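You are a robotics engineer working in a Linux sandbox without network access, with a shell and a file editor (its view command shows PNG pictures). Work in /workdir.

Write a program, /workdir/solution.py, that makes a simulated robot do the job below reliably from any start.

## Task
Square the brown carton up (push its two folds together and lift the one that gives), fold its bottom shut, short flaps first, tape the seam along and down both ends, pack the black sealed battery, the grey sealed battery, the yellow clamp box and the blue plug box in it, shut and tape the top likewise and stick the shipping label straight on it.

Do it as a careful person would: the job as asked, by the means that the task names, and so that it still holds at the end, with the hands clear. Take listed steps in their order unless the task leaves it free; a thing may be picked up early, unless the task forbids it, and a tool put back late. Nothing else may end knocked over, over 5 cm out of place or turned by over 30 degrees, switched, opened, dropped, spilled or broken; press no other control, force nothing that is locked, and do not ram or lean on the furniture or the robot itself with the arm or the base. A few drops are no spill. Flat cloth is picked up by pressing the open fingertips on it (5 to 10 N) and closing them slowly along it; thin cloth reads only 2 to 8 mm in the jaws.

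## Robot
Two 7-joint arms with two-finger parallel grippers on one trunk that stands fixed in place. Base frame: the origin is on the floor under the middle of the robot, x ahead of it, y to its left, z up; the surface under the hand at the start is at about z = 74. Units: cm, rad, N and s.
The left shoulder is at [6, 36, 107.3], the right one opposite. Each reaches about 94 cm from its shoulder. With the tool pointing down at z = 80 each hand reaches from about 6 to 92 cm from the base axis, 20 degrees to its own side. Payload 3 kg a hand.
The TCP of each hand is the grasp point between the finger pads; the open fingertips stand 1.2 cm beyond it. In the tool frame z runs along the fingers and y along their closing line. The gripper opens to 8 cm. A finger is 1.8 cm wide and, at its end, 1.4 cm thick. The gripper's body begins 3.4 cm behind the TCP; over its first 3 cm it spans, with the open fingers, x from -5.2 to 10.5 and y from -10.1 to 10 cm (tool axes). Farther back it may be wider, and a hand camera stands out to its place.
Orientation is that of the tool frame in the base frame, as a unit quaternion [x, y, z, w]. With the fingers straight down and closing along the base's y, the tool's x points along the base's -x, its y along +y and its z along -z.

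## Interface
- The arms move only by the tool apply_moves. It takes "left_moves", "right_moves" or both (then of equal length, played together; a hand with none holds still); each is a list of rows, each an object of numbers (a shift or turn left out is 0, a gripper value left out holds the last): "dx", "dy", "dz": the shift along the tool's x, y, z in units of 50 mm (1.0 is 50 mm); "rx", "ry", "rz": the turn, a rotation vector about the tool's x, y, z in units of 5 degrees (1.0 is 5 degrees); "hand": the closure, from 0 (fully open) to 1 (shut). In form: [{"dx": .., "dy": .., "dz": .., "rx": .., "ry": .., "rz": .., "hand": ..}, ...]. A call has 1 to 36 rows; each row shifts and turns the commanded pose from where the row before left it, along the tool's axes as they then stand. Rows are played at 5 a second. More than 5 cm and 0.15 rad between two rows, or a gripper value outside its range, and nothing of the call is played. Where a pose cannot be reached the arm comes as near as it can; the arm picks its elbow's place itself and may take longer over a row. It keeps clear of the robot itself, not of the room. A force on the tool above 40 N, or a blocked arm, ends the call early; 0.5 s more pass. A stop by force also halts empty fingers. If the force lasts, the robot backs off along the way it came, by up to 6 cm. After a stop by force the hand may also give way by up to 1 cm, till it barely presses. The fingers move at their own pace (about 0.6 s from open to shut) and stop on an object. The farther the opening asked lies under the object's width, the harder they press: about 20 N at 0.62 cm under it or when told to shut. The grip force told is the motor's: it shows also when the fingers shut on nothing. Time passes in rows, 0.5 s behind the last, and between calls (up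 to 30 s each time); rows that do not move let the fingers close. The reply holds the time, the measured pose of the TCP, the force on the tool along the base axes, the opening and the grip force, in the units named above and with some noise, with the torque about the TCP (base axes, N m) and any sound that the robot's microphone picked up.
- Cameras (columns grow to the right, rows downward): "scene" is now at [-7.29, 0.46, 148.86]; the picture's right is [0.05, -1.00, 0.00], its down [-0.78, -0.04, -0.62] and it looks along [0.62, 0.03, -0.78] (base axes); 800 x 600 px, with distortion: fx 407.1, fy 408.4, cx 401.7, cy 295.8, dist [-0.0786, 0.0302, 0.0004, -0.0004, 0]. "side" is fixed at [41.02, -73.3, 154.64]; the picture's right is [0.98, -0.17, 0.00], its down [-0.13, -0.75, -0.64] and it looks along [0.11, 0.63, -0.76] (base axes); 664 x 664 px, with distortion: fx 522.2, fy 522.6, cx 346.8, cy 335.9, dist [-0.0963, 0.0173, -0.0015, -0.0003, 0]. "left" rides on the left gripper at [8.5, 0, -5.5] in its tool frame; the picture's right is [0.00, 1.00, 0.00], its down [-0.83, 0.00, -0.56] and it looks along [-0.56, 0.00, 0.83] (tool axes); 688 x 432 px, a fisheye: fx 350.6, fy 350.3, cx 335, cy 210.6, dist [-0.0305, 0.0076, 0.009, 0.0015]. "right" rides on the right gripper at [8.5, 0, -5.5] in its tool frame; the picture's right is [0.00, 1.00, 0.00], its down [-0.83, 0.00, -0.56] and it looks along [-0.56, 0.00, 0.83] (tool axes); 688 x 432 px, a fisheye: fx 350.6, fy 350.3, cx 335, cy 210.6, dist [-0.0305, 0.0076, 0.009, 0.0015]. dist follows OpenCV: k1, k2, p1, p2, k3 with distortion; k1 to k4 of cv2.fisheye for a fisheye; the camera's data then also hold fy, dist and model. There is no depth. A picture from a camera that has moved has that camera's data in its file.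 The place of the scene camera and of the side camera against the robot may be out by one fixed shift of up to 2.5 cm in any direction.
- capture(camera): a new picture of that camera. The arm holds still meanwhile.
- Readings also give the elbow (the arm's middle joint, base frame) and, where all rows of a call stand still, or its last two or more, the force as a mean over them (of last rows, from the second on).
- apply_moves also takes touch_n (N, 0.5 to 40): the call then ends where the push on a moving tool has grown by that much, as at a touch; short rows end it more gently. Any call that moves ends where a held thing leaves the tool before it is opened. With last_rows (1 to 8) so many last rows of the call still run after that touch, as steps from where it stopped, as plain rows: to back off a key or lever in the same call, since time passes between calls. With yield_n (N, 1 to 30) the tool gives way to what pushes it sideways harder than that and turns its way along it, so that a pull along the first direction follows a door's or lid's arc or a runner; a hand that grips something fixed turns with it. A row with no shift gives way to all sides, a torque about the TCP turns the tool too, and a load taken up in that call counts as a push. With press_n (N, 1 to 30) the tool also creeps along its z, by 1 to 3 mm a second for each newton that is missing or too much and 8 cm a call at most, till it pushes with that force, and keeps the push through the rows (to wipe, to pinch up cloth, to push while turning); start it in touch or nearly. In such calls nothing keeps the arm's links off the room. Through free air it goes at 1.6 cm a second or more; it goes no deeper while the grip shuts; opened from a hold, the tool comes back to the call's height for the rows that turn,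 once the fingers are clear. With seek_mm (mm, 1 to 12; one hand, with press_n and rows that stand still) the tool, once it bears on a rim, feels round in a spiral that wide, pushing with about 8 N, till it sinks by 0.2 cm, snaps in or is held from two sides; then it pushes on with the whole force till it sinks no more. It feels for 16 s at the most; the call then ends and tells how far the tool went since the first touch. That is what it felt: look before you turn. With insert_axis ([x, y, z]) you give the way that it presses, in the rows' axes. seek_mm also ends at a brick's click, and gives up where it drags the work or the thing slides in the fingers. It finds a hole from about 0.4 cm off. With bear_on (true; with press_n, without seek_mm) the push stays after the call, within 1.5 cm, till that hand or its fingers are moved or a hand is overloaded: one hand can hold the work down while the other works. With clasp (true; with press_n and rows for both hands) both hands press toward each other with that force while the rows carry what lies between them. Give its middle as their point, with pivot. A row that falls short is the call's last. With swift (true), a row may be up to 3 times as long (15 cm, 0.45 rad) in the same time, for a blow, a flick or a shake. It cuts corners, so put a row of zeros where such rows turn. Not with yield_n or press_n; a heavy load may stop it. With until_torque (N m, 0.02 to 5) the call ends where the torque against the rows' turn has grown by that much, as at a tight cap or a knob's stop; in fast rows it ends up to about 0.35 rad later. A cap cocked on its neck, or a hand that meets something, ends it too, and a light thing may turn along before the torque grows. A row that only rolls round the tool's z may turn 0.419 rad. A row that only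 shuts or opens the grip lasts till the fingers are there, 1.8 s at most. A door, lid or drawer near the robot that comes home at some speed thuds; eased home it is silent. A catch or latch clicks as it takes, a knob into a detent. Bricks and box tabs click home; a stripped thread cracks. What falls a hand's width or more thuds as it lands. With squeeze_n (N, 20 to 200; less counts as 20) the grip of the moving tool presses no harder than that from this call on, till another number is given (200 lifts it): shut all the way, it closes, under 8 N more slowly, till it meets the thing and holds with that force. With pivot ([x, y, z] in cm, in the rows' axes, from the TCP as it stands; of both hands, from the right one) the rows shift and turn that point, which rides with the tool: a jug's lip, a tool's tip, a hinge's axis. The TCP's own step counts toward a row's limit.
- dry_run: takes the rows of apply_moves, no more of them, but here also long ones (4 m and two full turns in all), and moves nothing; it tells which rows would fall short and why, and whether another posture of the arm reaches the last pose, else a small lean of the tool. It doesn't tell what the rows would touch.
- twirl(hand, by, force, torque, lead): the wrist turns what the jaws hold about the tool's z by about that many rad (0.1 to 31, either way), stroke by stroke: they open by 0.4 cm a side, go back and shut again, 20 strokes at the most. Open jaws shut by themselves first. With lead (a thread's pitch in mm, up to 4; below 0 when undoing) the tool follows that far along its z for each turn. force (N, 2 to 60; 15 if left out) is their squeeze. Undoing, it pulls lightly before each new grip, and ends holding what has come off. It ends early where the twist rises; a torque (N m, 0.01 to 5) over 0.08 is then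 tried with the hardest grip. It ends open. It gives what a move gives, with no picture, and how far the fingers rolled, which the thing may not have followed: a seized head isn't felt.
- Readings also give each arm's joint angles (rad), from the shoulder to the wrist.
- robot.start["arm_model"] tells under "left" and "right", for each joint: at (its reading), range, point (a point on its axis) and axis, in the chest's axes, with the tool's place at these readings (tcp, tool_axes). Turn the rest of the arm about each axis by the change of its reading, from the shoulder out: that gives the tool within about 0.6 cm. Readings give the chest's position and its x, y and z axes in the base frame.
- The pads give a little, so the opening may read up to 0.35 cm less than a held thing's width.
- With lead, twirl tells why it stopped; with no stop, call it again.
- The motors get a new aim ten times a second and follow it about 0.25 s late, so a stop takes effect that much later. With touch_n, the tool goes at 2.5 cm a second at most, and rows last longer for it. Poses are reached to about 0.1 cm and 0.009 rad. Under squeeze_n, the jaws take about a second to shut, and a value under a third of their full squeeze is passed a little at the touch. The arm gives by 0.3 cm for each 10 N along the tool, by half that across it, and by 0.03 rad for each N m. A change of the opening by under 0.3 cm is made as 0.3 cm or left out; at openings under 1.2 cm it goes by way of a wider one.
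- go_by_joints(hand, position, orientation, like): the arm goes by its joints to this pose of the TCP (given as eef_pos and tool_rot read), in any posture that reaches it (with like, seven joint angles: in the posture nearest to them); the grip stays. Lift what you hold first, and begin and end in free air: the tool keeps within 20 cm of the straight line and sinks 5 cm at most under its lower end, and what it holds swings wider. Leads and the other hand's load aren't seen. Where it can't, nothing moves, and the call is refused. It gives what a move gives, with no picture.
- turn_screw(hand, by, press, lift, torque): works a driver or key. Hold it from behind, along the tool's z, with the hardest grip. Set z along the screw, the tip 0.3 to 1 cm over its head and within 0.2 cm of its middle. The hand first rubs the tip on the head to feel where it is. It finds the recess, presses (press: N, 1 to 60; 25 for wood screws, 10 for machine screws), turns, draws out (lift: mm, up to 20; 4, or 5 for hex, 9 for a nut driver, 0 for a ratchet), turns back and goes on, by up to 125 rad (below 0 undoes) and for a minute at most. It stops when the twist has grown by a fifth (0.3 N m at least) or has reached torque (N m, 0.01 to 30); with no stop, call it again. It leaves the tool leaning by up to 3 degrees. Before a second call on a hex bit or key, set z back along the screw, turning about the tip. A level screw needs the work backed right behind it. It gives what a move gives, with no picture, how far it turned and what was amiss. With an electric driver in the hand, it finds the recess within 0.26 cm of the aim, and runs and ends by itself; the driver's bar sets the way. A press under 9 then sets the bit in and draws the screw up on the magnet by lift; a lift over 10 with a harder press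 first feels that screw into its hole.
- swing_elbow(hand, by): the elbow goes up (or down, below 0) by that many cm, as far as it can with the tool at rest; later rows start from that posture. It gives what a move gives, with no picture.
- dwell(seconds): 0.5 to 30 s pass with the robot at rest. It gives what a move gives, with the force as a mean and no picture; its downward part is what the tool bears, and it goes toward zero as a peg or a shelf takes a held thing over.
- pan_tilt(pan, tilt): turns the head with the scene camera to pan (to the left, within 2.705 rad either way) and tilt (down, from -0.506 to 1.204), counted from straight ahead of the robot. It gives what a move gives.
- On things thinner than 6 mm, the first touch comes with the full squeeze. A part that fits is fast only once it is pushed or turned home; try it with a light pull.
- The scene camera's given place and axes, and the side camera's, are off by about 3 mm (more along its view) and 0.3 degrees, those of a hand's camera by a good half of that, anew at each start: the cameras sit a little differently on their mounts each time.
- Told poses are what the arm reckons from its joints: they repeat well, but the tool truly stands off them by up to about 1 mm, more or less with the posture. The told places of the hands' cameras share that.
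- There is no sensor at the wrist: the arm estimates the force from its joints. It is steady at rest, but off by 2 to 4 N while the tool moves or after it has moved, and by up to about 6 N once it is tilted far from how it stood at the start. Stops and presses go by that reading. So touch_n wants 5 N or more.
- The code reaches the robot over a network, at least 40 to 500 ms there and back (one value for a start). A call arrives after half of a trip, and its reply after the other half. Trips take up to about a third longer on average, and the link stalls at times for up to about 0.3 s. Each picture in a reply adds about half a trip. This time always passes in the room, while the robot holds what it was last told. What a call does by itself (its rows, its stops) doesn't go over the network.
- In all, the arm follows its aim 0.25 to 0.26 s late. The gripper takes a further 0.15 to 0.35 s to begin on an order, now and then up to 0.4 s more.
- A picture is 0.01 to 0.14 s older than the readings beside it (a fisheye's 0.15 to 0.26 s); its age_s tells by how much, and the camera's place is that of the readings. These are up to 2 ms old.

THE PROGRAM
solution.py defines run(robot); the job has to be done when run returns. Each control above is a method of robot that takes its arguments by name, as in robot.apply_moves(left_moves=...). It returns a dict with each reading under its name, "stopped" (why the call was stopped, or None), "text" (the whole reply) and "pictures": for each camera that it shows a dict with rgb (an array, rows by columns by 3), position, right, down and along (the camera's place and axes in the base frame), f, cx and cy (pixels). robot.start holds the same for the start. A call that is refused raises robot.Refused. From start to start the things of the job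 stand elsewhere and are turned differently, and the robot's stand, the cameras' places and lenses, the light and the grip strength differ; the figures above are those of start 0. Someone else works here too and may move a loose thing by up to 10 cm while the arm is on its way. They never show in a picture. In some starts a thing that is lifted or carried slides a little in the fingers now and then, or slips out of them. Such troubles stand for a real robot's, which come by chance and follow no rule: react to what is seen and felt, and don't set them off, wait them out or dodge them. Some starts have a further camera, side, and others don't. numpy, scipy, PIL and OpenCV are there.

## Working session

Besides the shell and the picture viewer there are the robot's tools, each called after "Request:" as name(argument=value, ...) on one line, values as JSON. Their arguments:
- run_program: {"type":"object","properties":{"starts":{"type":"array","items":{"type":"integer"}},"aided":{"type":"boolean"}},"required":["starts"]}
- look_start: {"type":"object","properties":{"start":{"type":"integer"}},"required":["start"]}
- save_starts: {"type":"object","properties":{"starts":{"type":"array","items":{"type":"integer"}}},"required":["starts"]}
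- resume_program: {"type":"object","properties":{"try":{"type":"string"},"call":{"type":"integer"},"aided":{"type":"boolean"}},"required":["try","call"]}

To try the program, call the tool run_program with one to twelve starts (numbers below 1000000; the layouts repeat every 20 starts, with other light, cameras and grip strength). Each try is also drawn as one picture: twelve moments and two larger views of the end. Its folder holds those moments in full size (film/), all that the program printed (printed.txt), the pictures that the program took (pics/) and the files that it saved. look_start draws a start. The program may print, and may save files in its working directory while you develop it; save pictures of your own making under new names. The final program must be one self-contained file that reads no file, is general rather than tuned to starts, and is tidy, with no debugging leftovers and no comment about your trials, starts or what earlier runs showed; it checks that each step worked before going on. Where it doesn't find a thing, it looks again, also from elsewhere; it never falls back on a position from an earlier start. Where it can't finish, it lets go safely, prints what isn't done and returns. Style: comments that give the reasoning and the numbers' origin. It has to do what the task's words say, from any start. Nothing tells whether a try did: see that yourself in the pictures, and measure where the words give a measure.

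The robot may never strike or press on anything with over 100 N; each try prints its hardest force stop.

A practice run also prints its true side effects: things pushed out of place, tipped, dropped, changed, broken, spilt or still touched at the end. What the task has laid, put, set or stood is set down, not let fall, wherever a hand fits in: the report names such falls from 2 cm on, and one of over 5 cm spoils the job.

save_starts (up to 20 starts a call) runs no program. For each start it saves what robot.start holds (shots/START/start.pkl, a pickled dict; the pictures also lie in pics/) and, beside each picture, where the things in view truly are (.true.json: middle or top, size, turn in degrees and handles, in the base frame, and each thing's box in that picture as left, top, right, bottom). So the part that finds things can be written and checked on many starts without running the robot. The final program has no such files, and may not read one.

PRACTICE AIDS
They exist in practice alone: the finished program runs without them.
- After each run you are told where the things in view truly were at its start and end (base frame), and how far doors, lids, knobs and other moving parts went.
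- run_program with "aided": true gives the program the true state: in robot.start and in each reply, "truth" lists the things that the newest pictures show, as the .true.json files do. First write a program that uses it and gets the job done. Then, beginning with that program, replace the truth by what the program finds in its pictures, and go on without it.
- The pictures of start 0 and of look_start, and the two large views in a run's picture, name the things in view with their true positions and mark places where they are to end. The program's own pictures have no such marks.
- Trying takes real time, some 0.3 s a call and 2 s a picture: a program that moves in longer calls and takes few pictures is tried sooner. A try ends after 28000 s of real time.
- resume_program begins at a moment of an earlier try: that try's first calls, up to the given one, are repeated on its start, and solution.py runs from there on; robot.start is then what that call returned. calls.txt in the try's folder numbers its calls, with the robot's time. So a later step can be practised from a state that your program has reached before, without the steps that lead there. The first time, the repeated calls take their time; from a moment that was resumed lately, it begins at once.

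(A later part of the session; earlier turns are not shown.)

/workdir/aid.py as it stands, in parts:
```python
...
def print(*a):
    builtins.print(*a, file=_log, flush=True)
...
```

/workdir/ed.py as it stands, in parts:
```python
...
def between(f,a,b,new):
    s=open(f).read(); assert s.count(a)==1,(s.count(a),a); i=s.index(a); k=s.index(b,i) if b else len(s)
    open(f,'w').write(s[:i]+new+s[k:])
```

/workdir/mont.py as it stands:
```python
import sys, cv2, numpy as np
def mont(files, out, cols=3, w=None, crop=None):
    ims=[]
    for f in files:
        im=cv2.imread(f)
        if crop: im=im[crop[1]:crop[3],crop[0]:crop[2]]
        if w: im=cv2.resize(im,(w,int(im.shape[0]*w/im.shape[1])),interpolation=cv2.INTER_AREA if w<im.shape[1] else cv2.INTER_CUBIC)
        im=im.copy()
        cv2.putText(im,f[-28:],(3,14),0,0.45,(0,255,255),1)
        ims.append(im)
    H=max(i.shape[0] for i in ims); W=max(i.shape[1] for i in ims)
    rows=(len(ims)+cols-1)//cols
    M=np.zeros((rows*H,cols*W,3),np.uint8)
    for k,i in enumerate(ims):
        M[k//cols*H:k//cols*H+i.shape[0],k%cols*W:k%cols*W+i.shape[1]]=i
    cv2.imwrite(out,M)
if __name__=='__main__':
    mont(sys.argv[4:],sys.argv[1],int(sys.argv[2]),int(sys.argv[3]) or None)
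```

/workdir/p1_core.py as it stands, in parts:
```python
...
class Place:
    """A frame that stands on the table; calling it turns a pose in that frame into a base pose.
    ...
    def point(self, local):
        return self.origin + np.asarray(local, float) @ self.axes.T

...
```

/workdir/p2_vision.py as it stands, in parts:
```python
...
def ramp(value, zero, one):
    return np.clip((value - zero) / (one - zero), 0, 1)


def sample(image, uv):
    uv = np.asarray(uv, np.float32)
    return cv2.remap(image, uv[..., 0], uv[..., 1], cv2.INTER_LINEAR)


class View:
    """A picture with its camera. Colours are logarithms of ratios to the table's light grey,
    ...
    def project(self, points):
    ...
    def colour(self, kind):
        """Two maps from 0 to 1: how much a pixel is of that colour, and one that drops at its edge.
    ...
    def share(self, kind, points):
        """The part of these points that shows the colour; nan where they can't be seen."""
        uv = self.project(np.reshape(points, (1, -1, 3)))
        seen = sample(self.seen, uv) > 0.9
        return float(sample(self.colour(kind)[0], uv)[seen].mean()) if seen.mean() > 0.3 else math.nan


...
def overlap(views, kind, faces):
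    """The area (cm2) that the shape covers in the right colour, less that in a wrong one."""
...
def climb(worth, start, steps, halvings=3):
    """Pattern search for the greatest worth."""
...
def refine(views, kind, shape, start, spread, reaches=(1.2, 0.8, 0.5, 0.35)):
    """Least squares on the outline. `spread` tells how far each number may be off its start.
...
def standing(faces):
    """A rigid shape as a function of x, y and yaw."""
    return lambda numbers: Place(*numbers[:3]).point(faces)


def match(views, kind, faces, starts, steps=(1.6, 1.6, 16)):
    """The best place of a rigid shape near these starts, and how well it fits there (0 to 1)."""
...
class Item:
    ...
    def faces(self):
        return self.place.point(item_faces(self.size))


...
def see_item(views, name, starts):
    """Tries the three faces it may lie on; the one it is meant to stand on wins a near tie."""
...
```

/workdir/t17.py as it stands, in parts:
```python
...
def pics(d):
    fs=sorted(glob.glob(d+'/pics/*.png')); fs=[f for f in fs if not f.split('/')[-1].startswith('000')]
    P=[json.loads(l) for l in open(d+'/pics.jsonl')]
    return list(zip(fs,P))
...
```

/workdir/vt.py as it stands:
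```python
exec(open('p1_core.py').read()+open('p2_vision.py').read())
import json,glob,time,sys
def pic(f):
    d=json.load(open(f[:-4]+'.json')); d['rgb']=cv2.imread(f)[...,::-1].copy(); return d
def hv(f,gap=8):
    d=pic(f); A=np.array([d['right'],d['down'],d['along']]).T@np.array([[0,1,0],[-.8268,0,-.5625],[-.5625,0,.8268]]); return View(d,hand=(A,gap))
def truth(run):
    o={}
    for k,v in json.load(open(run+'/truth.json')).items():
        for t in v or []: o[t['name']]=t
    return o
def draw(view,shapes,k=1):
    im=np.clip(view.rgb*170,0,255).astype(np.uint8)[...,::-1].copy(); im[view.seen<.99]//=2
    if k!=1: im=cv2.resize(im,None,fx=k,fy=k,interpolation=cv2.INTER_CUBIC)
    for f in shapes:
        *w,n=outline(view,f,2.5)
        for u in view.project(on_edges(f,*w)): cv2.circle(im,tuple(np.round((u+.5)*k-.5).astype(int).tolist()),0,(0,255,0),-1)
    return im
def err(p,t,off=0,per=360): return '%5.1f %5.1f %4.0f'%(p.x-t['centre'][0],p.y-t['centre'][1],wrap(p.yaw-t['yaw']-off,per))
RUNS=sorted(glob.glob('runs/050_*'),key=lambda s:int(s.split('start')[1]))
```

```bash
cd /workdir && cat > t20.py <<'E'
from vt import *
R='runs/098_start114'
P=[json.loads(l) for l in open(R+'/pics.jsonl')]
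fs=sorted(glob.glob(R+'/pics/*.png'))
print(len(P),len(fs),fs[:5])
fs=[f for f in fs if not f.split('/')[-1].startswith('000')]
ims=[]
for p,f in zip(P,fs):
    if p['at'].startswith('still') and p['t']>690:
        v=hv(f); it,fit=see_item([v],'grey sealed battery',[(76,28.7,0)])
        print(f,p['t'],it and (it.place,it.size),round(fit,2))
        if len(ims)<1: ims=[draw(v,[it.faces()]), cv2.cvtColor((v.colour('grey')[0]*255).astype(np.uint8),cv2.COLOR_GRAY2BGR)]
cv2.imwrite('v/a.png',np.hstack(ims))
E
python3 t20.py
```

```text
78 82 ['runs/098_start114/pics/000_left.png', 'runs/098_start114/pics/000_right.png', 'runs/098_start114/pics/000_scene.png', 'runs/098_start114/pics/000_side.png', 'runs/098_start114/pics/003_scene.png']Traceback (most recent call last):
  File "/workdir/t20.py", line 9, in <module>
    if p['at'].startswith('still') and p['t']>690:
                                       ^^^^^^^^^^
TypeError: '>' not supported between instances of 'NoneType' and 'int'
```

View /workdir/v/a.png

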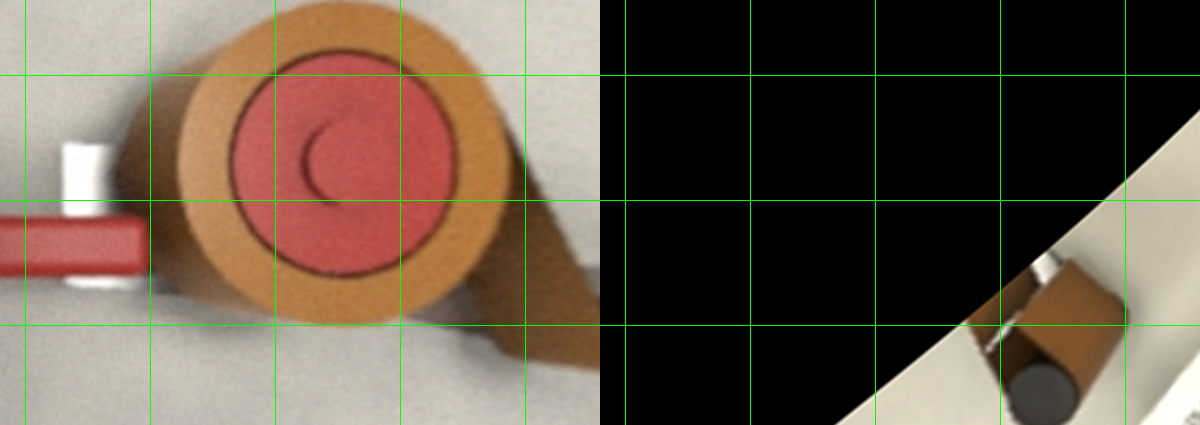

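```bash
cd /workdir && cat > t20.py <<'E'
from vt import *
R='runs/098_start114'
P=[json.loads(l) for l in open(R+'/pics.jsonl')]
fs=[f for f in sorted(glob.glob(R+'/pics/*.png')) if not f.split('/')[-1].startswith('000')]
ims=[]
L=[f for p,f in zip(P,fs) if p['at'].startswith('still')][7:]
for f in L:
        v=hv(f); it,fit=see_item([v],'grey sealed battery',[(76,28.7,0)])
        print(f,it and (it.place,it.size),round(fit,2))
        if len(ims)<1: ims=[draw(v,[it.faces()]), cv2.cvtColor((v.colour('grey')[0]*255).astype(np.uint8),cv2.COLOR_GRAY2BGR)]
cv2.imwrite('v/a.png',np.hstack(ims))
E
python3 t20.py
```

```text
runs/098_start114/pics/347_left.png ((76.1, 28.6, -0.2 deg), (9.7, 2.5, 5.2)) 0.84
runs/098_start114/pics/352_left.png ((74.3, 28.4, -5.6 deg), (5.2, 2.5, 9.7)) 0.28
runs/098_start114/pics/357_left.png ((76.1, 28.7, -0.2 deg), (9.7, 2.5, 5.2)) 0.83
runs/098_start114/pics/362_left.png ((74.4, 28.2, -0.8 deg), (5.2, 2.5, 9.7)) 0.32
runs/098_start114/pics/367_left.png ((74.4, 28.2, -1.1 deg), (5.2, 2.5, 9.7)) 0.35
runs/098_start114/pics/372_left.png ((78.5, 26.2, -36.6 deg), (9.7, 2.5, 5.2)) 0.3
runs/098_start114/pics/377_left.png ((74.4, 28.3, -2.0 deg), (5.2, 2.5, 9.7)) 0.36
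runs/098_start114/pics/382_left.png ((76.1, 28.6, 0.0 deg), (9.7, 2.5, 5.2)) 0.87
```

View /workdir/v/a.png

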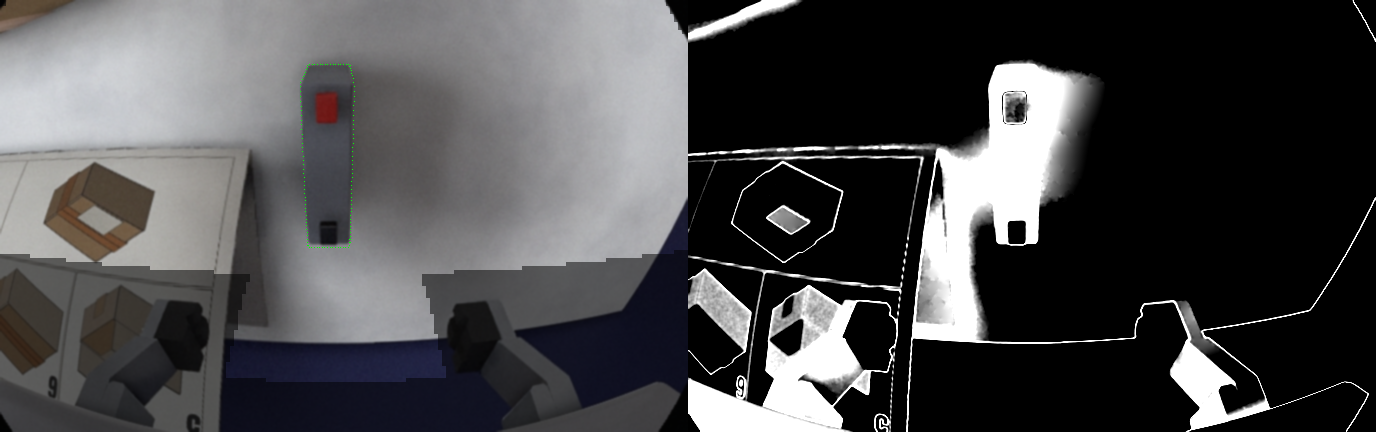

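```bash
cd /workdir && cat > e.py <<'E'
from ed import *
between('p2_vision.py','def match(views','# A plan of the table in cells','''def match(views, kind, faces, starts, steps=(1.6, 1.6, 16)):
    """The best place of a rigid shape near these starts, and how well it fits there (0 to 1)."""
    shape, inner = standing(faces), faces.mean((0, 1)) + 0.7 * (faces - faces.mean((0, 1)))

    def fitted(start):
        numbers, support = refine(views, kind, shape, start, (2, 2, 15))
        filled = [view.share(kind, Place(*numbers).point([inner, (inner + inner.mean(1, keepdims=True)) / 2]))
                  for view in views]
        filled = [value for value in filled if not math.isnan(value)]
        return Place(*numbers), support * min(1.0, np.mean(filled) / 0.7) if filled else 0.0

    rough = max((climb(lambda p: overlap(views, kind, shape(p)), start, steps, 2) for start in starts),
                key=lambda found: found[1])[0]
    # A shadow beside a grey thing can draw the area's fit away from a single start that was right.
    return max(map(fitted, [rough, *starts] if len(starts) == 1 else [rough]), key=lambda found: found[1])


''')
E
PYTHONPATH=. python3 e.py; cat ed.py; python3 t20.py; sed -n 420,700p p3_job.py
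```

```text
def edit(f,*pairs):
    s=open(f).read()
    for a,b in zip(pairs[::2],pairs[1::2]):
        assert s.count(a)==1,(s.count(a),a)
        s=s.replace(a,b)
    open(f,'w').write(s)
def between(f,a,b,new):
    s=open(f).read(); assert s.count(a)==1,(s.count(a),a); i=s.index(a); k=s.index(b,i) if b else len(s)
    open(f,'w').write(s[:i]+new+s[k:])
runs/098_start114/pics/347_left.png ((76.1, 28.6, -0.2 deg), (9.7, 2.5, 5.2)) 0.84
runs/098_start114/pics/352_left.png ((76.1, 28.7, 0.0 deg), (9.7, 2.5, 5.2)) 0.83
runs/098_start114/pics/357_left.png ((76.1, 28.7, -0.2 deg), (9.7, 2.5, 5.2)) 0.83
runs/098_start114/pics/362_left.png ((76.2, 28.6, 0.0 deg), (9.7, 2.5, 5.2)) 0.84
runs/098_start114/pics/367_left.png ((76.1, 28.7, -0.1 deg), (9.7, 2.5, 5.2)) 0.86
runs/098_start114/pics/372_left.png ((76.1, 28.7, -0.1 deg), (9.7, 2.5, 5.2)) 0.86
runs/098_start114/pics/377_left.png ((76.1, 28.7, -0.1 deg), (9.7, 2.5, 5.2)) 0.84
runs/098_start114/pics/382_left.png ((76.1, 28.6, 0.0 deg), (9.7, 2.5, 5.2)) 0.87
        fixtures, (front, back, _, _) = self.fixtures(), self.edges
        turn = wrap(self.start.yaw - self.flat.yaw)

        def route(bow):
            return [Place(*(self.flat.origin * (1 - t) + self.start.origin * t + bow * sin(180 * t))[:2],
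                          self.flat.yaw + turn * t) for t in np.linspace(0, 1, 13)]

        def cost(bow):
            places = route(bow)[1:]
            tight = sum(max(0, 1.5 - clearance(place.point(FLAT_CLOUD), fixtures)) for place in places)
            over = sum(max(0, front + 6 - x, x - 76) for place in places for x in place.point([-9 * X, 15 * X])[:, 0])
            return np.linalg.norm(bow) + 20 * (tight + over)

        return route(min((V(x, y, 0) for x in range(-9, 10, 3) for y in range(-3, 19, 3)), key=cost))

    def clear_way(self, route):
        """Moves the goods out of the carton's way, and to where the left hand can later take them."""
        busy = self.kept_free(route)

        def in_the_way(item):
            return ((footprint(item.faces()) & busy).any() or item.place.y < self.station.y + 17
                    or np.linalg.norm((item.place.origin - SHOULDER)[:2]) > EASY_REACH + 4)

        for moved in range(10):
            names = [name for name, item in self.items.items() if in_the_way(item)]
            if not names:
                return moved
            # Those on the left go first, since they may stand where the others are to go.
            name = max(names, key=lambda name: self.items[name].place.y)
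            self.set_aside(name, self.pick(name), busy)
        raise Trouble('the goods could not be moved out of the way')

    def drag(self, route):
        """Both hands press on the flat with about 8 N and slide it, 55 degrees at most with one hold."""
        route = [place for place in route if abs(place.yaw - self.flat.yaw) <= 55]
        yaw = wrap(route[len(route) // 2].yaw)
        ahead = 1 if abs(wrap(yaw + 90)) < 120 else -1      # the left hand takes the point that lies further left
        axes, spots = {}, {}
        for hand, side in SIDE.items():
            # The cameras point away from each other, as far as the wrists allow. Hands that stand
            # one behind the other also keep to their own sides.
            away = frame(-Z, -ahead * side * X)
            rolls = [swing_and_roll(hand, place.axes @ away)[1] for place in route]
            axes[hand] = rot(Z, side * max(0, max(rolls) - 130)) @ away
            spots[hand] = V(3 - 12 * ahead * side, 6.5 * side * cos(self.flat.yaw), 0)
        self.arms.travel(22, OPEN, **{hand: self.flat(spots[hand] + 3.2 * Z, axes[hand]) for hand in HANDS})
        for hand in HANDS:
            self.arms.one(hand, self.flat(spots[hand] + 1.0 * Z, axes[hand]), step=0.3, touch_n=7)
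            spots[hand][2] = min(self.arms.pose(hand)[0][2] - TABLE, 2.6) - 0.35
        self.arms.go(**{hand: [place(spots[hand], axes[hand]) for place in route] for hand in HANDS}, step=1.5, turn=3)
        self.arms.go(**{hand: shifted(self.arms.aim[hand], 3 * Z) for hand in HANDS}, step=1.5)
        self.flat = route[-1]

    def lay_out_flat(self):
        for _ in range(7):
            self.choose_station()
            route = self.drag_route()
            if self.clear_way(route):
                self.see_flat()
            elif self.flat.apart(self.start) < 1.5 and abs(wrap(self.flat.yaw + 90)) < 3:
                return
            else:
                self.drag(route)
                self.see_flat()
        raise Trouble('the flat carton could not be moved into place')

    # -------------------------------------------------------------------------- squaring

    def push_folds(self, angle):
        """The left fingers stop the lower fold, the right ones push the upper one and lift it.

        Folded card springs back by about 42 degrees if it has been held a while, and by far more
        if not, so the walls are held at 135 degrees before they are let go at 90.
        """
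        flat, arms = self.flat, self.arms

        def stop(lean, u=-12.5, high=0.12):
            return flat(V(u, 0, high + 1.8 * sin(lean)), frame(slant(X, lean), -X), TIP_AFT)

        def pusher(u, high, lean=12):
            return flat(V(u, 0, high), frame(slant(-X, lean), -X), TIP_FORE)

        def on_fold(deg, rise, squeeze):
            """Where the upper fold lies at that angle (the walls are 24 and 17 long between their creases)."""
            reach = V(24 + 17 * cos(deg), 0, 17 * sin(deg))
            u, _, high = rot(Y, -rise) @ (reach - squeeze * unit(reach))
            return pusher(u - 12.6, high + 0.48, 12 - 0.17 * max(0, deg - 40))

        if angle < 15:
            arms.travel(16, 6.4, left=stop(5, -13.4, 1.2), right=pusher(30.6, 2))
            arms.go(left=[stop(5, -13.4), stop(5, -12.3)], right=[pusher(30.4, 1.1), pusher(29.6, 1.1)], step=1)
            arms.go(right=[on_fold(*point) for point in ((2, 0, 0), (2, 0, 0.4), (4, 0.5, 0.7), (8, 1, 0.7), (14, 2, 0.6),
                                                         (22, 2, 0.4), (30, 2, 0.3))], step=0.5)
        else:
            arms.travel(26, 6.4, left=stop(28, -15, 1.2), right=on_fold(angle - 5, 0, -3))
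            arms.go(left=stop(28), right=on_fold(angle - 5, 0, -1), step=1)
        # The left hand leans away as its wall comes up.
        rest = [point for point in ((40, 1, 12), (50, 1, 20), (60, 1, 26), (70, 0.7, 28), (76, 0.4, 28), (81, 0, 28))
                if point[0] > angle]
        arms.go(left=[stop(lean if angle < 15 else 28) for _, _, lean in rest],
                right=[on_fold(deg, rise, 0) for deg, rise, _ in rest], step=1.5, turn=5)
        expected = arms.aim['right'][0][2]
        arms.bear('right', 10, rows=4)
        held = arms.aim['right']
        arms.go(left=[stop(28, -14, 1), stop(20, -30, 22)], step=3, turn=7)
        if held[0][2] < expected - 1.2:                     # the fingers found no carton under them
            return

        def arc(deg, lift):
            return shifted(held, flat.axes @ V(17 * (cos(deg) - cos(81)), 0, 17 * (sin(deg) - sin(81)) + lift))

        arms.go(right=[arc(deg, 0.15 * (deg > 100)) for deg in (*range(85, 131, 5), 132)], step=1.5)
        arms.wait(12)
        arms.go(right=[arc(deg, 0.25) for deg in range(130, 89, -5)] + [arc(90, 0.6), arc(90, 1.2), arc(90, 3)], step=1.5)

    def square(self):
        for _ in range(4):
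            if self.opened < 15:
                self.lay_out_flat()
            elif 80 < self.opened < 105:
                return
            self.push_folds(self.opened)
            self.see_lying()
        if not 80 < self.opened < 105:
            raise Trouble('the carton does not stay square')

    def see_lying(self):
        self.see_tube()
        if self.opened < 15:
            self.see_flat()

    def turn_over(self, place, look_again, half, wide, below, above, rolls, slopes):
        """Clasps the carton between the open fingertips and turns it about the y of `place()`.

        The walls are `half` from the middle; the carton reaches `wide` ahead and behind, and
        `below` and `above` the hands. The hands roll and slope from the first number to the second.
        """
        arms, whole = self.arms, rolls[1] - rolls[0]

        def hands(deg, off, lift):
            slope = slopes[0] + (slopes[1] - slopes[0]) * deg / whole
            high = wide * sin(deg) + max(below * cos(deg), -above * cos(deg)) + lift
            return {hand: place()(V(0, side * (half + off + 0.9 * abs(sin(slope))), high),
                                  rot(Y, rolls[0] + deg) @ frame(-side * Y, Z) @ rot(Y, -slope), TIP)
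                    for hand, side in SIDE.items()}

        def squeeze():
            return (arms.force('left') - arms.force('right')) @ place().axes[:, 1] / 2

        def clasp():
            self.park()
            arms.travel(32, 7.2, **hands(0, 5.5, 5))
            arms.go(**hands(0, 1.0, 0), step=2)
            free = squeeze()
            for off in (-0.4, -0.6, -0.8, -1.0):            # each arm gives 0.4 cm to 13 N
                arms.go(**hands(0, off, 0), step=0.4)
                if squeeze() - free > 8:
                    return off
            raise Trouble('the hands did not get hold of the carton')

        off = self.attempt(clasp, look_again)
        poses = [hands(deg, off, 1.3) for deg in range(0, whole + 1, 15)]
        arms.go(**{hand: [pose[hand] for pose in poses] for hand in HANDS}, step=2, turn=5)
        poses = [hands(whole, off, 0.1), hands(whole, 0.8, 0.1)]
        arms.go(**{hand: [pose[hand] for pose in poses] for hand in HANDS}, step=0.4)
        arms.go(**hands(whole, 5.5, 5), step=2)
        self.park()

    def stand_up(self):
        """A quarter turn brings the bottom's flaps, which point at the robot, to the top."""
        def look_again():
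            self.see_lying()
            self.square()

        self.turn_over(lambda: Place(self.flat.x, self.flat.y, self.flat.yaw + 90), look_again,
                       12.35, 13.6, 8.85, 8.85, (-20, 70), (15, 15))
        self.box, self.crease = Place(self.flat.x, self.flat.y, self.flat.yaw + 180), ON_FLAPS
        self.see_box(UPRIGHT)

    def turn_upright(self):
        self.turn_over(lambda: self.box, self.see_box, 8.85, 12.35, 11.2, 7.6, (-180, 0), (-30, 22))
        self.crease = ON_BOTTOM
        self.see_box(UPRIGHT)

    # -------------------------------------------------------------------------- folding

    def on_long_flap(self, hand, out=0, radius=6.9, box=None):
        """The pose that pinches that hand's long flap, which leans out by that angle.

        The hands take opposite ends, their cameras turned away from each other.
        """
        side = SIDE[hand]
        turn = rot(X, -side * out)
        return (box or self.box)(V(6 if side > 0 else -8, side * SHORT, self.crease + BOARD) + radius * turn @ Z,
                                 turn @ frame(-Z, side * X))

    def spread_flap(self, most, hold):
        """Carries the carton onto the station by both long flaps, which keeps it square. The right hand
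        then bends its flap outward to `most`, so that it stays out of the way, and holds it at `hold`."""
        arms, box, station = self.arms, self.box, self.station
        outs = {'left': 0, 'right': -self.flaps[1] if self.flaps[1] < -15 else 0}
        arms.travel(self.crease + 14, 4.5, **{hand: self.on_long_flap(hand, outs[hand], 12) for hand in HANDS})
        arms.go(**{hand: self.on_long_flap(hand, outs[hand]) for hand in HANDS}, step=1.5)
        arms.jaws(0, *HANDS, squeeze_n=60)
        if not all(0.1 < arms.gap(hand) < 0.8 for hand in HANDS):
            raise Trouble('the fingers missed a flap')
        turn = wrap(station.yaw - box.yaw)
        route = [Place(*(box.origin * (1 - t) + station.origin * t)[:2], box.yaw + turn * t) for t in np.linspace(0, 1, 7)]
        arms.go(**{hand: [shifted(self.on_long_flap(hand, outs[hand], box=place), 0.6 * Z) for place in route]
                   + [self.on_long_flap(hand, outs[hand], box=station)] for hand in HANDS}, step=2, turn=5)
        self.box, self.flaps = station, (0, SPRING_BACK - most, 0, 0)
        self.bend_flap(outs['right'], most)
        arms.wait(6)
        self.bend_flap(most, hold)
        self.free = ('left',)
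        arms.jaws(3.2, 'left')
        arms.go(left=self.on_long_flap('left', 0, 14))

    def bend_flap(self, start, end):
        self.arms.go(right=[self.on_long_flap('right', out) for out in np.linspace(start, end, 5)[1:]], step=1, turn=4)

    def release_flap(self, hold):
        rest = 2 - self.flaps[1]
        self.bend_flap(hold, rest)
        self.arms.jaws(3.2, 'right')
        self.arms.go(right=self.on_long_flap('right', rest, 14))
        self.free = HANDS

    def fold(self):
        """Folds the short flaps in and the long ones over them.

        The carton is light, so a flap is led by a fingertip on its edge: that push goes down into
        the table, where one against its face would tip the carton. Each is held a moment to set.
        """
        self.see_box()
        arms, box, short, long = self.arms, self.box, self.crease, self.crease + BOARD

        def short_edge(end, deg, radius=FLAP, dz=0):
            return box(V(end * (LONG - radius * sin(deg)), 0, short + radius * cos(deg) + dz), frame(slant(Y, 20), Y), TIP_AFT)

        def on_both_short(high, y=-2.8):
            return box(V(0, y, short + high), frame(slant(Y, 25), Y), TIP_AFT)

        def left_edge(deg, radius=FLAP, dz=-0.3):
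            return box(V(-9.5, SHORT - radius * sin(deg), long + radius * cos(deg) + dz),
                       frame(slant(heading(-35), 20), -heading(-35)), TIP_FORE)

        def on_left_flap(high, y):
            return box(V(-2, y, long + BOARD / 2 + high), frame(slant(-Y, 30), Y), TIP_FORE)

        def behind_right_flap(deg, radius):
            return box(V(4, radius * sin(deg) - SHORT - BOARD / 2 * cos(deg), long + radius * cos(deg) + BOARD / 2 * sin(deg)),
                       frame(slant(Y, 50), Y), TIP_FORE if deg < 40 else TIP_AFT)

        arms.travel(short + 16, 0, left=box(V(-4, 24, short + 18), rolled('left', 45)), right=short_edge(1, 0, 12))
        for end in (1, -1):
            arms.go(right=[short_edge(end, 0, 12), short_edge(end, 0, 9.3)], step=3)
            arms.go(right=[short_edge(end, deg, dz=-0.3) for deg in (0, 5, 10, 20, 30, 45, 60, 75, 90, 100, 108)], step=0.8)
            arms.wait(3)
            arms.go(right=[short_edge(end, *point) for point in ((90,), (70,), (50, 10), (30, 13))], step=1.5)
        # The open fingers hold both short flaps down until the left long one has come over them.
        arms.go(right=[on_both_short(12), on_both_short(5)], gap=OPEN, step=3)
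        arms.go(right=on_both_short(-0.2), step=1)
        arms.go(left=[left_edge(0, 13), left_edge(0, 9.5)], step=3)
        arms.go(left=[left_edge(deg) for deg in (0, 5, 10, 20, 30, 44)], step=0.8)
        out = min(-50, self.flaps[1] - 16)
        arms.go(right=[on_both_short(6, -4.8), on_both_short(14, -10.8), behind_right_flap(out, 14)], step=4)
        arms.jaws(2.4, 'right')
        arms.go(left=[left_edge(deg) for deg in (52, 60, 70, 80)] + [left_edge(89, 8.4, 0.1)],
                right=[behind_right_flap(out, radius) for radius in (14, 14, 14, 10, 7.2)], step=0.8)
        arms.wait(4)
        # The left hand moves onto its flap's face and presses the carton down while the last flap is pushed over.
        arms.go(left=[left_edge(70, FLAP, 0.2), left_edge(50, 9, 0.3), left_edge(40, 13), on_left_flap(11, 6),
                      on_left_flap(6, 3.5)], step=3)
        arms.go(left=[on_left_flap(3, 3.5), on_left_flap(0.2, 3)], step=0.8)
        arms.bear('left', 16)
        arms.go(right=[behind_right_flap(deg, 6.8 if deg < 50 else 6) for deg in (-35, -15, 0, 15, 30, 45, 60, 75, 88)], step=1)
        arms.wait(6)
        arms.settle('left')
        arms.go(left=[on_left_flap(*point) for point in ((1, 3), (3, 3.5), (6, 5), (9, 7), (12, 9))],
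                right=[behind_right_flap(*point) for point in ((70, 6), (52, 6), (30, 7), (10, 10), (0, 16))], step=2)
```

```bash
cd /workdir && grep -l "" runs/*/log.txt | wc -l; grep -H "!! " runs/0[6-9]*/log.txt runs/1*/log.txt | grep -iv "TOUCH\|limit\|reach\|body" | sed 's/runs.//; s/.log.txt//' | sed 's/J\[[^]]*\]//g' | cut -c1-200 | awk '!s[$1 $2 $3]++' | tail -32; cat x1.py | head -40
```

```text
162
064_start1: 559.3 put_in:752 L[54.4,4.0,79.2] F[-2,1,-3] g5.0 B[51.7,7.6,75.4]/0 C[51.7,15.9,80.5]/0/t94 kt=-46 lt=3 yel[54.7,4.1,77.8]/90/t9  !! row 6 (left hand): the arm was blocked
064_start4: 694.7 pick:249 L[51.0,48.7,85.8] F[1,0,1] g1.2   !! row 4 (left hand): the held thing left the tool
072_start4: 468.1 run_tape:818 L[49.8,27.7,101.8] F[-0,0,-2] g8.0 R[55.7,-14.5,111.3] F[-3,-1,-3] g0.0 B[52.2,7.0,92.1]/-180 Gh[-26.6,-4.4,1.8]/175/t67 w=89 thud !! row 12 (right hand): the held thing
075_start10:  72.7 pick:296 L[52.7,14.8,86.0] F[2,1,0] g0.0   !! row 4 (left hand): the held thing left the tool
075_start10: 663.3 run_tape:795 R[54.0,-46.8,85.0] F[1,-2,-2] g0.0 B[52.3,6.1,92.1]/-179 Gh[0.1,-0.8,11.9]/-13/t0 kt=3  !! row 21 (right hand): the held thing left the tool
075_start9: 816.6 run_tape:795 R[40.7,-25.4,89.0] F[-1,-1,0] g0.0 B[51.5,8.2,74.8]/0 w=88  !! row 29 (right hand): the held thing left the tool
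079_start18:  22.6 pick:299 L[67.4,37.3,85.4] F[1,-1,-1] g4.0   !! row 4 (left hand): the held thing left the tool
079_start18:  34.6 pick:299 L[67.4,37.4,85.6] F[-0,0,-1] g4.6   !! row 4 (left hand): the held thing left the tool
079_start18: 672.0 put_in:985 L[54.4,4.2,79.3] F[-1,0,-0] g5.0/18N B[51.7,7.5,75.3]/0 C[51.7,15.9,80.2]/0/t93 kt=-48 lt=3 yel[54.6,4.6,77.8]/91/t9  !! row 13 (left hand): the arm was blocked
083_start13: 354.7 experiment:1257 R[38.4,-9.1,93.1] F[2,-2,-0] g0.0 B[52.2,7.8,92.1]/-180 Gh[-3.1,-9.8,12.9]/-39/t0 fb=72 kb=50 kt=6 lb=103 rb=88 w=88  !! row 14 (right hand): the held thing left the
084_start13: 438.0 experiment:1258 R[36.0,2.0,110.4] F[1,-3,-4] g2.4/26N B[54.6,9.8,92.1]/-158 Gh[-0.4,-0.4,-0.4]/13/t86  !! row 8 (left hand): the arm was blocked (hand on something outside)
088_start39: 663.6 return_gun:823 R[43.7,-36.9,81.8] F[1,-0,-1] g0.0 B[49.2,10.3,92.1]/172 Gh[0.6,-2.3,4.9]/59/t0 fb=53 ft=2 lb=88 rb=88  !! row 5 (right hand): the held thing left the tool
095_start10:  25.1 carry:321 L[71.1,32.0,84.6] F[3,1,3] g3.4  thud !! row 18 (left hand): the held thing left the tool
095_start36: 648.5 carry:321 L[64.9,17.6,101.0] F[-1,-1,1] g0.0  thud, thud !! row 11 (left hand): the held thing left the tool
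095_start39: 605.9 put_in:1049 L[54.1,4.1,79.0] F[1,-0,-0] g5.0/20N B[51.5,7.3,75.2]/0 C[51.4,15.7,80.1]/0/t93 kt=-48 yel[54.4,3.8,77.5]/-90/t9  !! row 13 (left hand): the arm was blocked
095_start4: 725.4 carry:321 L[51.5,23.6,100.9] F[-0,-1,2] g3.3 B[52.2,7.0,74.9]/0 kt=-51 w=88 thud !! row 13 (left hand): the held thing left the tool
095_start9: 556.2 put_in:1049 L[54.3,4.8,79.0] F[0,2,-1] g5.0/21N B[51.5,8.6,75.5]/0 C[51.5,16.9,80.7]/0/t95 kt=-46 yel[54.5,4.8,77.6]/90/t9  !! row 13 (left hand): the arm was blocked
095_start9: 827.7 run_tape:927 R[38.2,-36.4,85.9] F[-0,1,-1] g0.0 B[51.5,8.0,74.8]/1 Gh[1.1,-2.8,9.0]/70/t1 w=88   !! row 11 (right hand): the held thing left the tool
098_start130: 100.6 carry:327 L[78.4,8.4,88.0] F[2,-1,-1] g0.0  thud !! row 5 (left hand): the held thing left the tool
098_start130: 397.2 run_tape:938 R[57.5,-17.7,93.6] F[1,-3,1] g0.0 B[52.0,7.2,92.1]/-180 Gh[1.1,-9.0,13.7]/-26/t90 kt=3   !! row 14 (right hand): the held thing left the tool
DROPS = [('far', 2), ('near', 2), ('far', 3), ('near', 3),('near',4), ('far', 4)]
def experiment(j,a):
    top=j.crease+1.5*BOARD; wall=LONG+BOARD/2+ROLLER_RADIUS
    j.home=None
    for kind,t in DROPS:
        j.park(); j.take_gun()
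        def on(high): return j.box(V(-7.5 if kind=='far' else 2, 0, top + high), frame(slant(heading(-52), 33), -heading(-52)), TIP_FORE)
        a.travel(top + 12, OPEN, left=on(7)); a.go(left=on(0.3), step=0.8); a.bear('left', 16)
        a.go(right=j.lifting_gun(), step=1.6, turn=6)
        j.askew=0
        if kind=='far':
            low=top-7; w=[j.roller(15, 12, 40, -32, 55), j.roller(17, low+5, 20, -22, 50), j.roller(17, low+1, 8, -12, 40), j.roller(17, low, 8, -3, 25),j.roller(wall + 1.6, low, 8)]
        else:
            w=[j.roller(0, 12, 50, -28, 60,20), j.roller(-8, 12, 42, -23, 50,20), j.roller(-16, top - 4, 35, -15, 32,16),j.roller(-17.5, top - 5, 35, -5, 10,6)]
        a.go(right=w[:t],step=3)
        LOG('DROP',kind,t,np.round(j.roller_at(),1))
        a.jaws(4,'right'); a.wait(1.5); LOG('LANDED',_tr('red tape gun'),_carton())
        j.put_back.clear(); j.let_go()
        j.see_box((50,50,89,89)); j.find_gun()
        j.see_gun(3.5); LOG('HOME',j.home,_tr('red tape gun'))
```

```bash
cd /workdir && cat > t21.py <<'E'
from vt import *
def frames(R):
    P=[json.loads(l) for l in open(R+'/pics.jsonl')]
    fs=[f for f in sorted(glob.glob(R+'/pics/*.png')) if not f.split('/')[-1].startswith('000')]
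    fs=fs[-len(P):]
    for p,f in zip(P,fs):
        g=[t for t in p['truth'] or [] if t['name']=='red tape gun']
        yield p,f,g[0] if g else None
if __name__=='__main__':
  for R in sorted(glob.glob('runs/09[0-8]*')+glob.glob('runs/089*')):
    try: L=[(f.split('/')[-1][:-4],p['at'][:7],g['centre'],g['yaw'],g['tilt']) for p,f,g in frames(R) if g and g['tilt']>20 and g['centre'][2]<84 and p['gap']['right']>3]
    except Exception as e: continue
    last=None
    for l in L:
        if l[2:]!=last: print('\n',R[5:],*l[2:],end=': '); last=l[2:]
        print(l[0],end=' ')
E
python3 t21.py | cut -c1-220
```

```text
 093_start39 [71.2, 7.5, 76.7] -102.0 176: 221_left 
 094_start39 [71.1, 5.3, 78.9] -75.0 90: 221_left 224_right 
 097_start39 [53.7, -28.8, 78.9] -64.0 90: 220_scene 222_left 228_left 
 097_start39 [45.0, -23.8, 81.7] -51.0 90: 236_scene 238_left 244_left 247_right 251_left 254_left 257_right 
 097_start39 [52.0, -18.4, 78.9] -59.0 90: 266_scene 274_left 277_right 284_left 
 098_start130 [53.6, -16.4, 78.6] -26.0 90: 220_left 221_right 223_scene 228_right 231_left 234_right 
 098_start130 [54.0, -16.1, 78.6] -25.0 90: 249_scene 254_right 260_right 267_left 
 098_start130 [54.0, -16.0, 78.6] -25.0 90: 283_left 284_right 286_scene 291_right 297_right 304_left 
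 098_start130 [54.3, -15.9, 78.6] -24.0 90: 323_scene 328_right 334_right 
```

```bash
cd /workdir && python3 mont.py v/a.png 3 480 runs/098_start130/pics/223_scene.png runs/098_start130/pics/228_right.png runs/098_start130/pics/234_right.png runs/097_start39/pics/220_scene.png runs/097_start39/pics/247_right.png runs/097_start39/pics/277_right.png runs/094_start39/pics/224_right.png runs/093_start39/pics/221_left.png runs/097_start39/pics/236_scene.png
```

```text
(no output)
```

View /workdir/v/a.png

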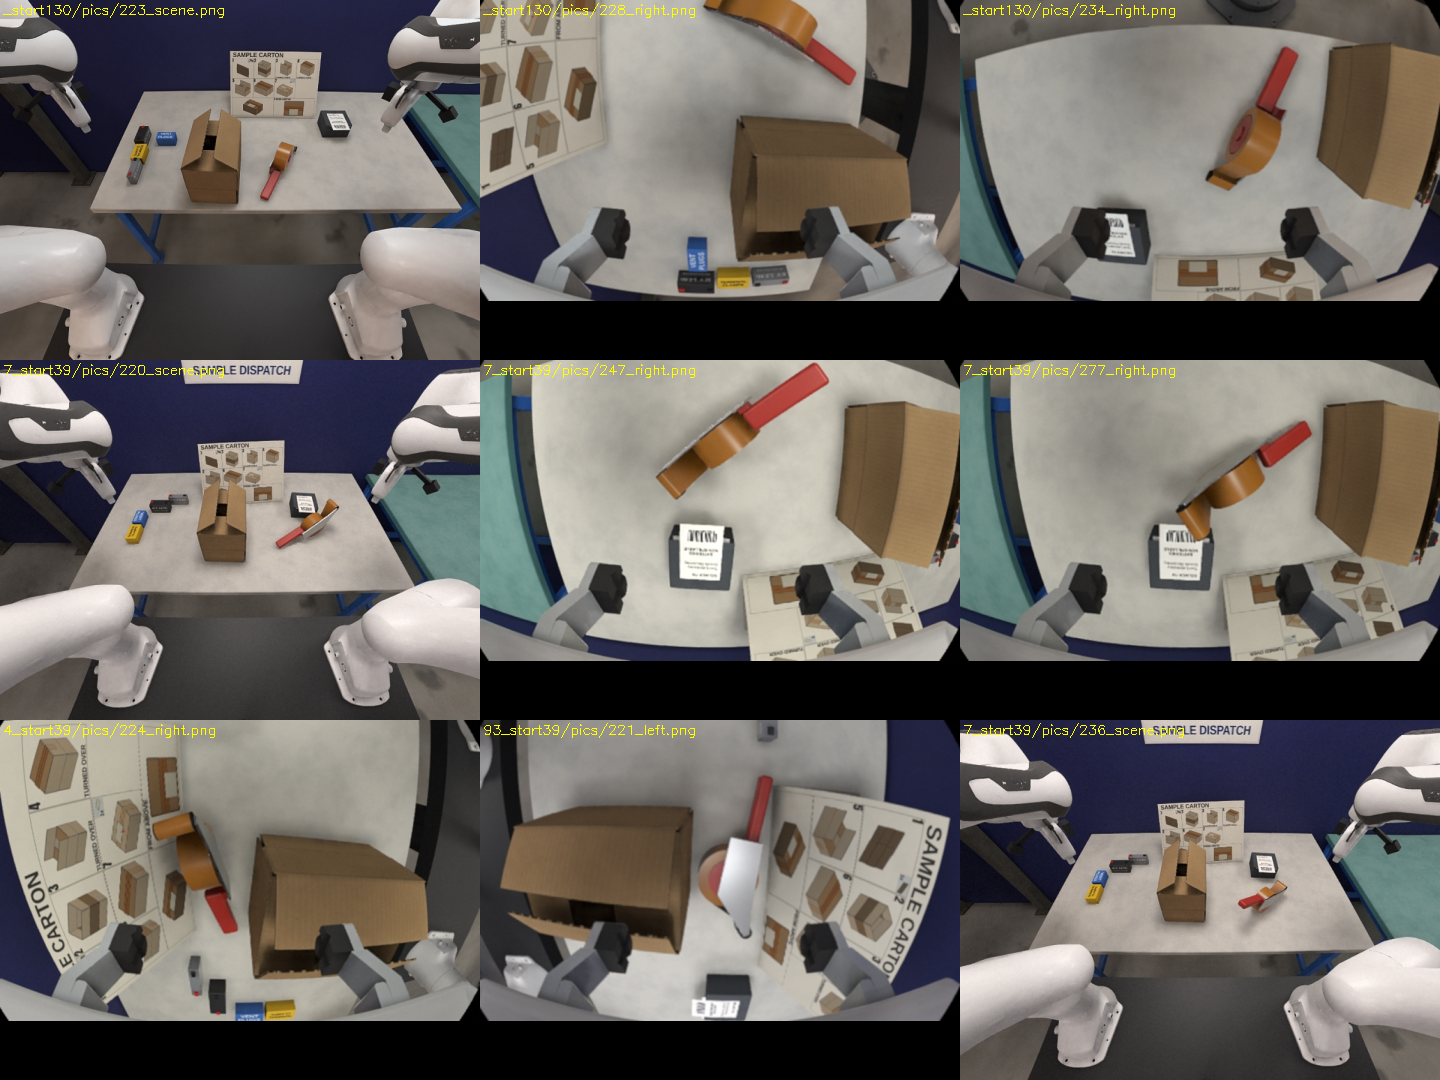

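```bash
cd /workdir && cat x2.py; grep -v "PIC\|park\|watch\|look_aro" runs/097_start39/log.txt | sed 's/J\[[^]]*\]//g; s/fb=.*//' | cut -c1-150 | head -50
```

```text
def experiment(j,arms):
    j.home=None; j.park(); j.see_gun()
    home=j.home
    j.home=Place(home.x,home.y-2,-30); j.see_gun(4); j.home=home
    gun,edge=j.gun,8.33*heading(43)
    def raised(place, deg, point, axes):
        hinge, turn = place.point(edge), rot(np.cross(Z, place.axes @ edge), deg)
        position, axes = place(point, axes)
        return hinge + turn @ (position - hinge), turn @ axes
    way=[raised(gun,d,GUN_GRIP-2.8*X,DOWN) for d in range(0,91,10)]
    way+=[shifted(raised(gun,d,GUN_GRIP-2.8*X,DOWN),5.8*sin(d-90)*Z) for d in (100,110,120)]
    arms.travel(30,6,right=backed(way[0],5)); arms.go(right=way[0],step=.5); arms.jaws(0,'right',squeeze_n=85)
    arms.go(right=way,step=1.2,turn=4,may_stop=True); arms.jaws(8,'right'); arms.go(right=backed(arms.aim['right'],8),step=1,may_stop=True)
    arms.wait(1); LOG('LANDED',_tr('red tape gun'))
    j.let_go(); j.find_gun(); LOG('MARK')
    j.see_gun(3.5); LOG('HOME',j.home,_tr('red tape gun'))
 394.5 see_gun:817 R[40.5,-38.9,96.6] F[-1,-2,-1] g8.0 B[51.9,7.5,92.1]/179 G[45.3,-33.5,76.9]/30/t0 
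       > reaches (True, array([ 48., -31.,  81.]), array([ 0.,  0., -1.]))
 401.2 slide_gun:777 R[47.9,-31.2,83.3] F[1,-0,-0] g7.0 B[51.9,7.5,92.1]/179 G[45.3,-33.5,76.9]/30/t0 
 404.4 slide_gun:778 R[47.7,-31.2,80.6] F[1,-2,-0] g7.0   !! row 11 (right hand): TOUCH
 409.6 slide_gun:780 R[47.4,-35.5,80.6] F[3,-5,11] g7.0 B[51.9,7.5,92.1]/179 G[44.1,-34.9,76.9]/-23/t0 
 410.8 slide_gun:781 R[47.1,-35.4,83.0] F[2,-2,-0] g7.0   
       > find_gun ((44.6, -35.2, -23.2 deg), 1, '[44.1, -34.9, 76.9] -23.0 t0')
 418.0 see_gun:817 R[37.3,-33.9,96.6] F[0,0,0] g8.0 B[51.9,7.5,92.1]/179 G[44.1,-34.9,76.9]/-23/t0 
 421.1 experiment:1344 R[37.9,-34.4,82.1] F[1,-1,1] g5.9 B[51.9,7.5,92.1]/179 G[44.1,-34.9,76.9]/-23/t0 
 424.2 experiment:1344 R[38.0,-34.4,76.9] F[1,-1,0] g5.9 B[51.9,7.5,92.1]/179 G[44.1,-34.9,76.9]/-23/t0 
 425.8 experiment:1344 L[41.9,42.0,110.0] F[1,1,1] g8.0 R[38.0,-34.4,76.9] F[-0,-1,0] g2.2/40N B[51.9,7.5,92.1]/179 Gh[-3.0,-0.1,-0.0]/-23/t0 
 432.8 experiment:1345 R[55.1,-28.3,88.2] F[4,0,5] g2.2/41N B[51.9,7.5,92.1]/179 Gh[-2.9,-0.2,-0.1]/-75/t95 
 435.1 experiment:1345 L[41.9,42.0,110.0] F[-0,0,1] g8.0 R[55.1,-28.3,88.1] F[3,-1,-3] g8.0 B[51.9,7.5,92.1]/179 G[54.4,-31.6,82.7]/-66/t90 
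 436.1 experiment:1345 R[55.2,-28.3,88.1] F[4,-1,-2] g8.0     right hand orow 1 (row 1: the arm is stretched; short by 0.9 cm and 0.0 rad)
 437.9 experiment:1346 L[42.0,42.0,110.0] F[-0,0,1] g8.0 R[55.2,-28.3,88.1] F[4,-1,-2] g8.0   
LANDED [54.4, -31.6, 82.7] -66.0 t90
 438.9 let_go:98 L[42.0,42.0,110.0] F[-0,0,1] g8.0 R[55.2,-28.3,88.1] F[3,-1,-2] g8.0 B[51.9,7.5,92.1]/179 
 440.4 let_go:99 L[41.9,42.0,116.1] F[-2,-1,-1] g8.0   
 443.0 let_go:98 L[42.0,42.0,110.0] F[-0,-1,-1] g8.0 R[55.2,-28.3,88.1] F[3,-1,-2] g8.0   
 444.0 let_go:99 R[55.2,-28.3,88.1] F[3,-1,-2] g8.0     right hand orow 1 (row 1: the arm is stretched; short by 1.5 cm and 0.0 rad)
       > find_gun ((53.6, -35.0, -64.2 deg), -1, '[53.7, -28.8, 78.9] -64.0 t90')
MARK
       > reaches (True, array([ 54., -39.,  81.]), array([ 0.,  0., -1.]))
 474.9 slide_gun:777 R[54.1,-38.6,83.2] F[-1,-1,-0] g7.0 B[51.9,7.5,92.1]/179 G[53.1,-27.2,80.0]/-60/t90 
 477.9 slide_gun:778 R[54.2,-38.6,80.2] F[1,1,-1] g7.0 B[51.9,7.5,92.1]/179 G[53.5,-27.3,81.2]/-60/t90 
 481.9 slide_gun:780 R[47.4,-35.1,75.2] F[-4,-1,11] g7.0 B[51.9,7.5,92.1]/179 G[45.0,-23.8,81.7]/-51/t90 
 483.1 slide_gun:781 R[47.9,-35.9,78.2] F[1,-0,-1] g7.0   
       > find_gun ((29.2, -18.4, 150.9 deg), -1, '[45.0, -23.8, 81.7] -51.0 t90')
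       > reaches (True, array([ 27., -16.,  81.]), array([ 0.,  0., -1.]))
 541.1 slide_gun:777 L[26.7,-15.9,83.4] F[-0,-2,0] g7.0 B[51.9,7.5,92.1]/179 G[42.0,-20.1,79.3]/-51/t90 
 544.1 slide_gun:778 L[26.6,-15.8,80.3] F[-1,-4,0] g7.0 B[51.9,7.5,92.1]/179 G[41.1,-18.9,78.9]/-51/t90 
 548.7 slide_gun:780 L[40.2,-16.2,75.3] F[1,-2,0] g7.0 B[51.9,7.5,92.1]/179 G[52.0,-18.4,78.9]/-59/t90 kb=51  !! row 19 (left hand): the force on the 
 549.9 slide_gun:781 L[40.1,-16.3,78.2] F[-0,-2,-1] g7.0   
       > find_gun ((50.0, -21.2, -66.9 deg), -1, '[52.0, -18.4, 78.9] -59.0 t90')
       > reaches (True, array([ 50., -25.,  81.]), array([ 0.,  0., -1.]))
 606.0 slide_gun:777 R[50.9,-24.8,89.7] F[1,-3,4] g7.0 B[51.9,7.5,92.1]/179 G[51.9,-17.9,79.1]/-61/t90 
```

```bash
cd /workdir && cat > t22.py <<'E'
from t21 import *
# plan views of the wrong-side gun (gun frame) and colour statistics
R='runs/093_start39'
ims=[]
for p,f,g in frames(R):
    if g and g['tilt']>170:
        print(f,g['centre'],g['yaw'],g['tilt'])
        v=hv(f) if 'scene' not in f else View(pic(f))
        pl=Place(*g['centre'][:2],g['yaw'],-1)
        xs,ys=np.meshgrid(np.arange(-17,18,.05),np.arange(8,-8,-.05))
        im=sample(np.clip(v.rgb*170,0,255).astype(np.uint8),v.project(pl.point(np.dstack([xs,ys,0*xs+5.6]))))[...,::-1].copy()
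        for x in range(-15,18,5): cv2.line(im,(int((x+17)*20),0),(int((x+17)*20),320),(0,255,0))
        for y in (-5,0,5): cv2.line(im,(0,int((8-y)*20)),(700,int((8-y)*20)),(0,255,0))
        ims.append(im)
for f in ('runs/098_start130/pics/234_right.png','runs/097_start39/pics/220_scene.png'):
    v=hv(f) if 'scene' not in f else View(pic(f))
    m=ramp(v.red,.24,.34)*ramp(v.yellow-v.red,-0.05,.1)*ramp(v.yellow-v.red,.7,.55)
    ims.append(cv2.resize(cv2.cvtColor((m*255).astype(np.uint8),cv2.COLOR_GRAY2BGR),(700,440)))
n=len(ims)-2
cv2.imwrite('v/a.png',np.vstack([np.hstack((ims[:n]*2)[:2]),np.hstack(ims[n:])]))
E
python3 t22.py
```

```text
runs/093_start39/pics/221_left.png [71.2, 7.5, 76.7] -102.0 176
```

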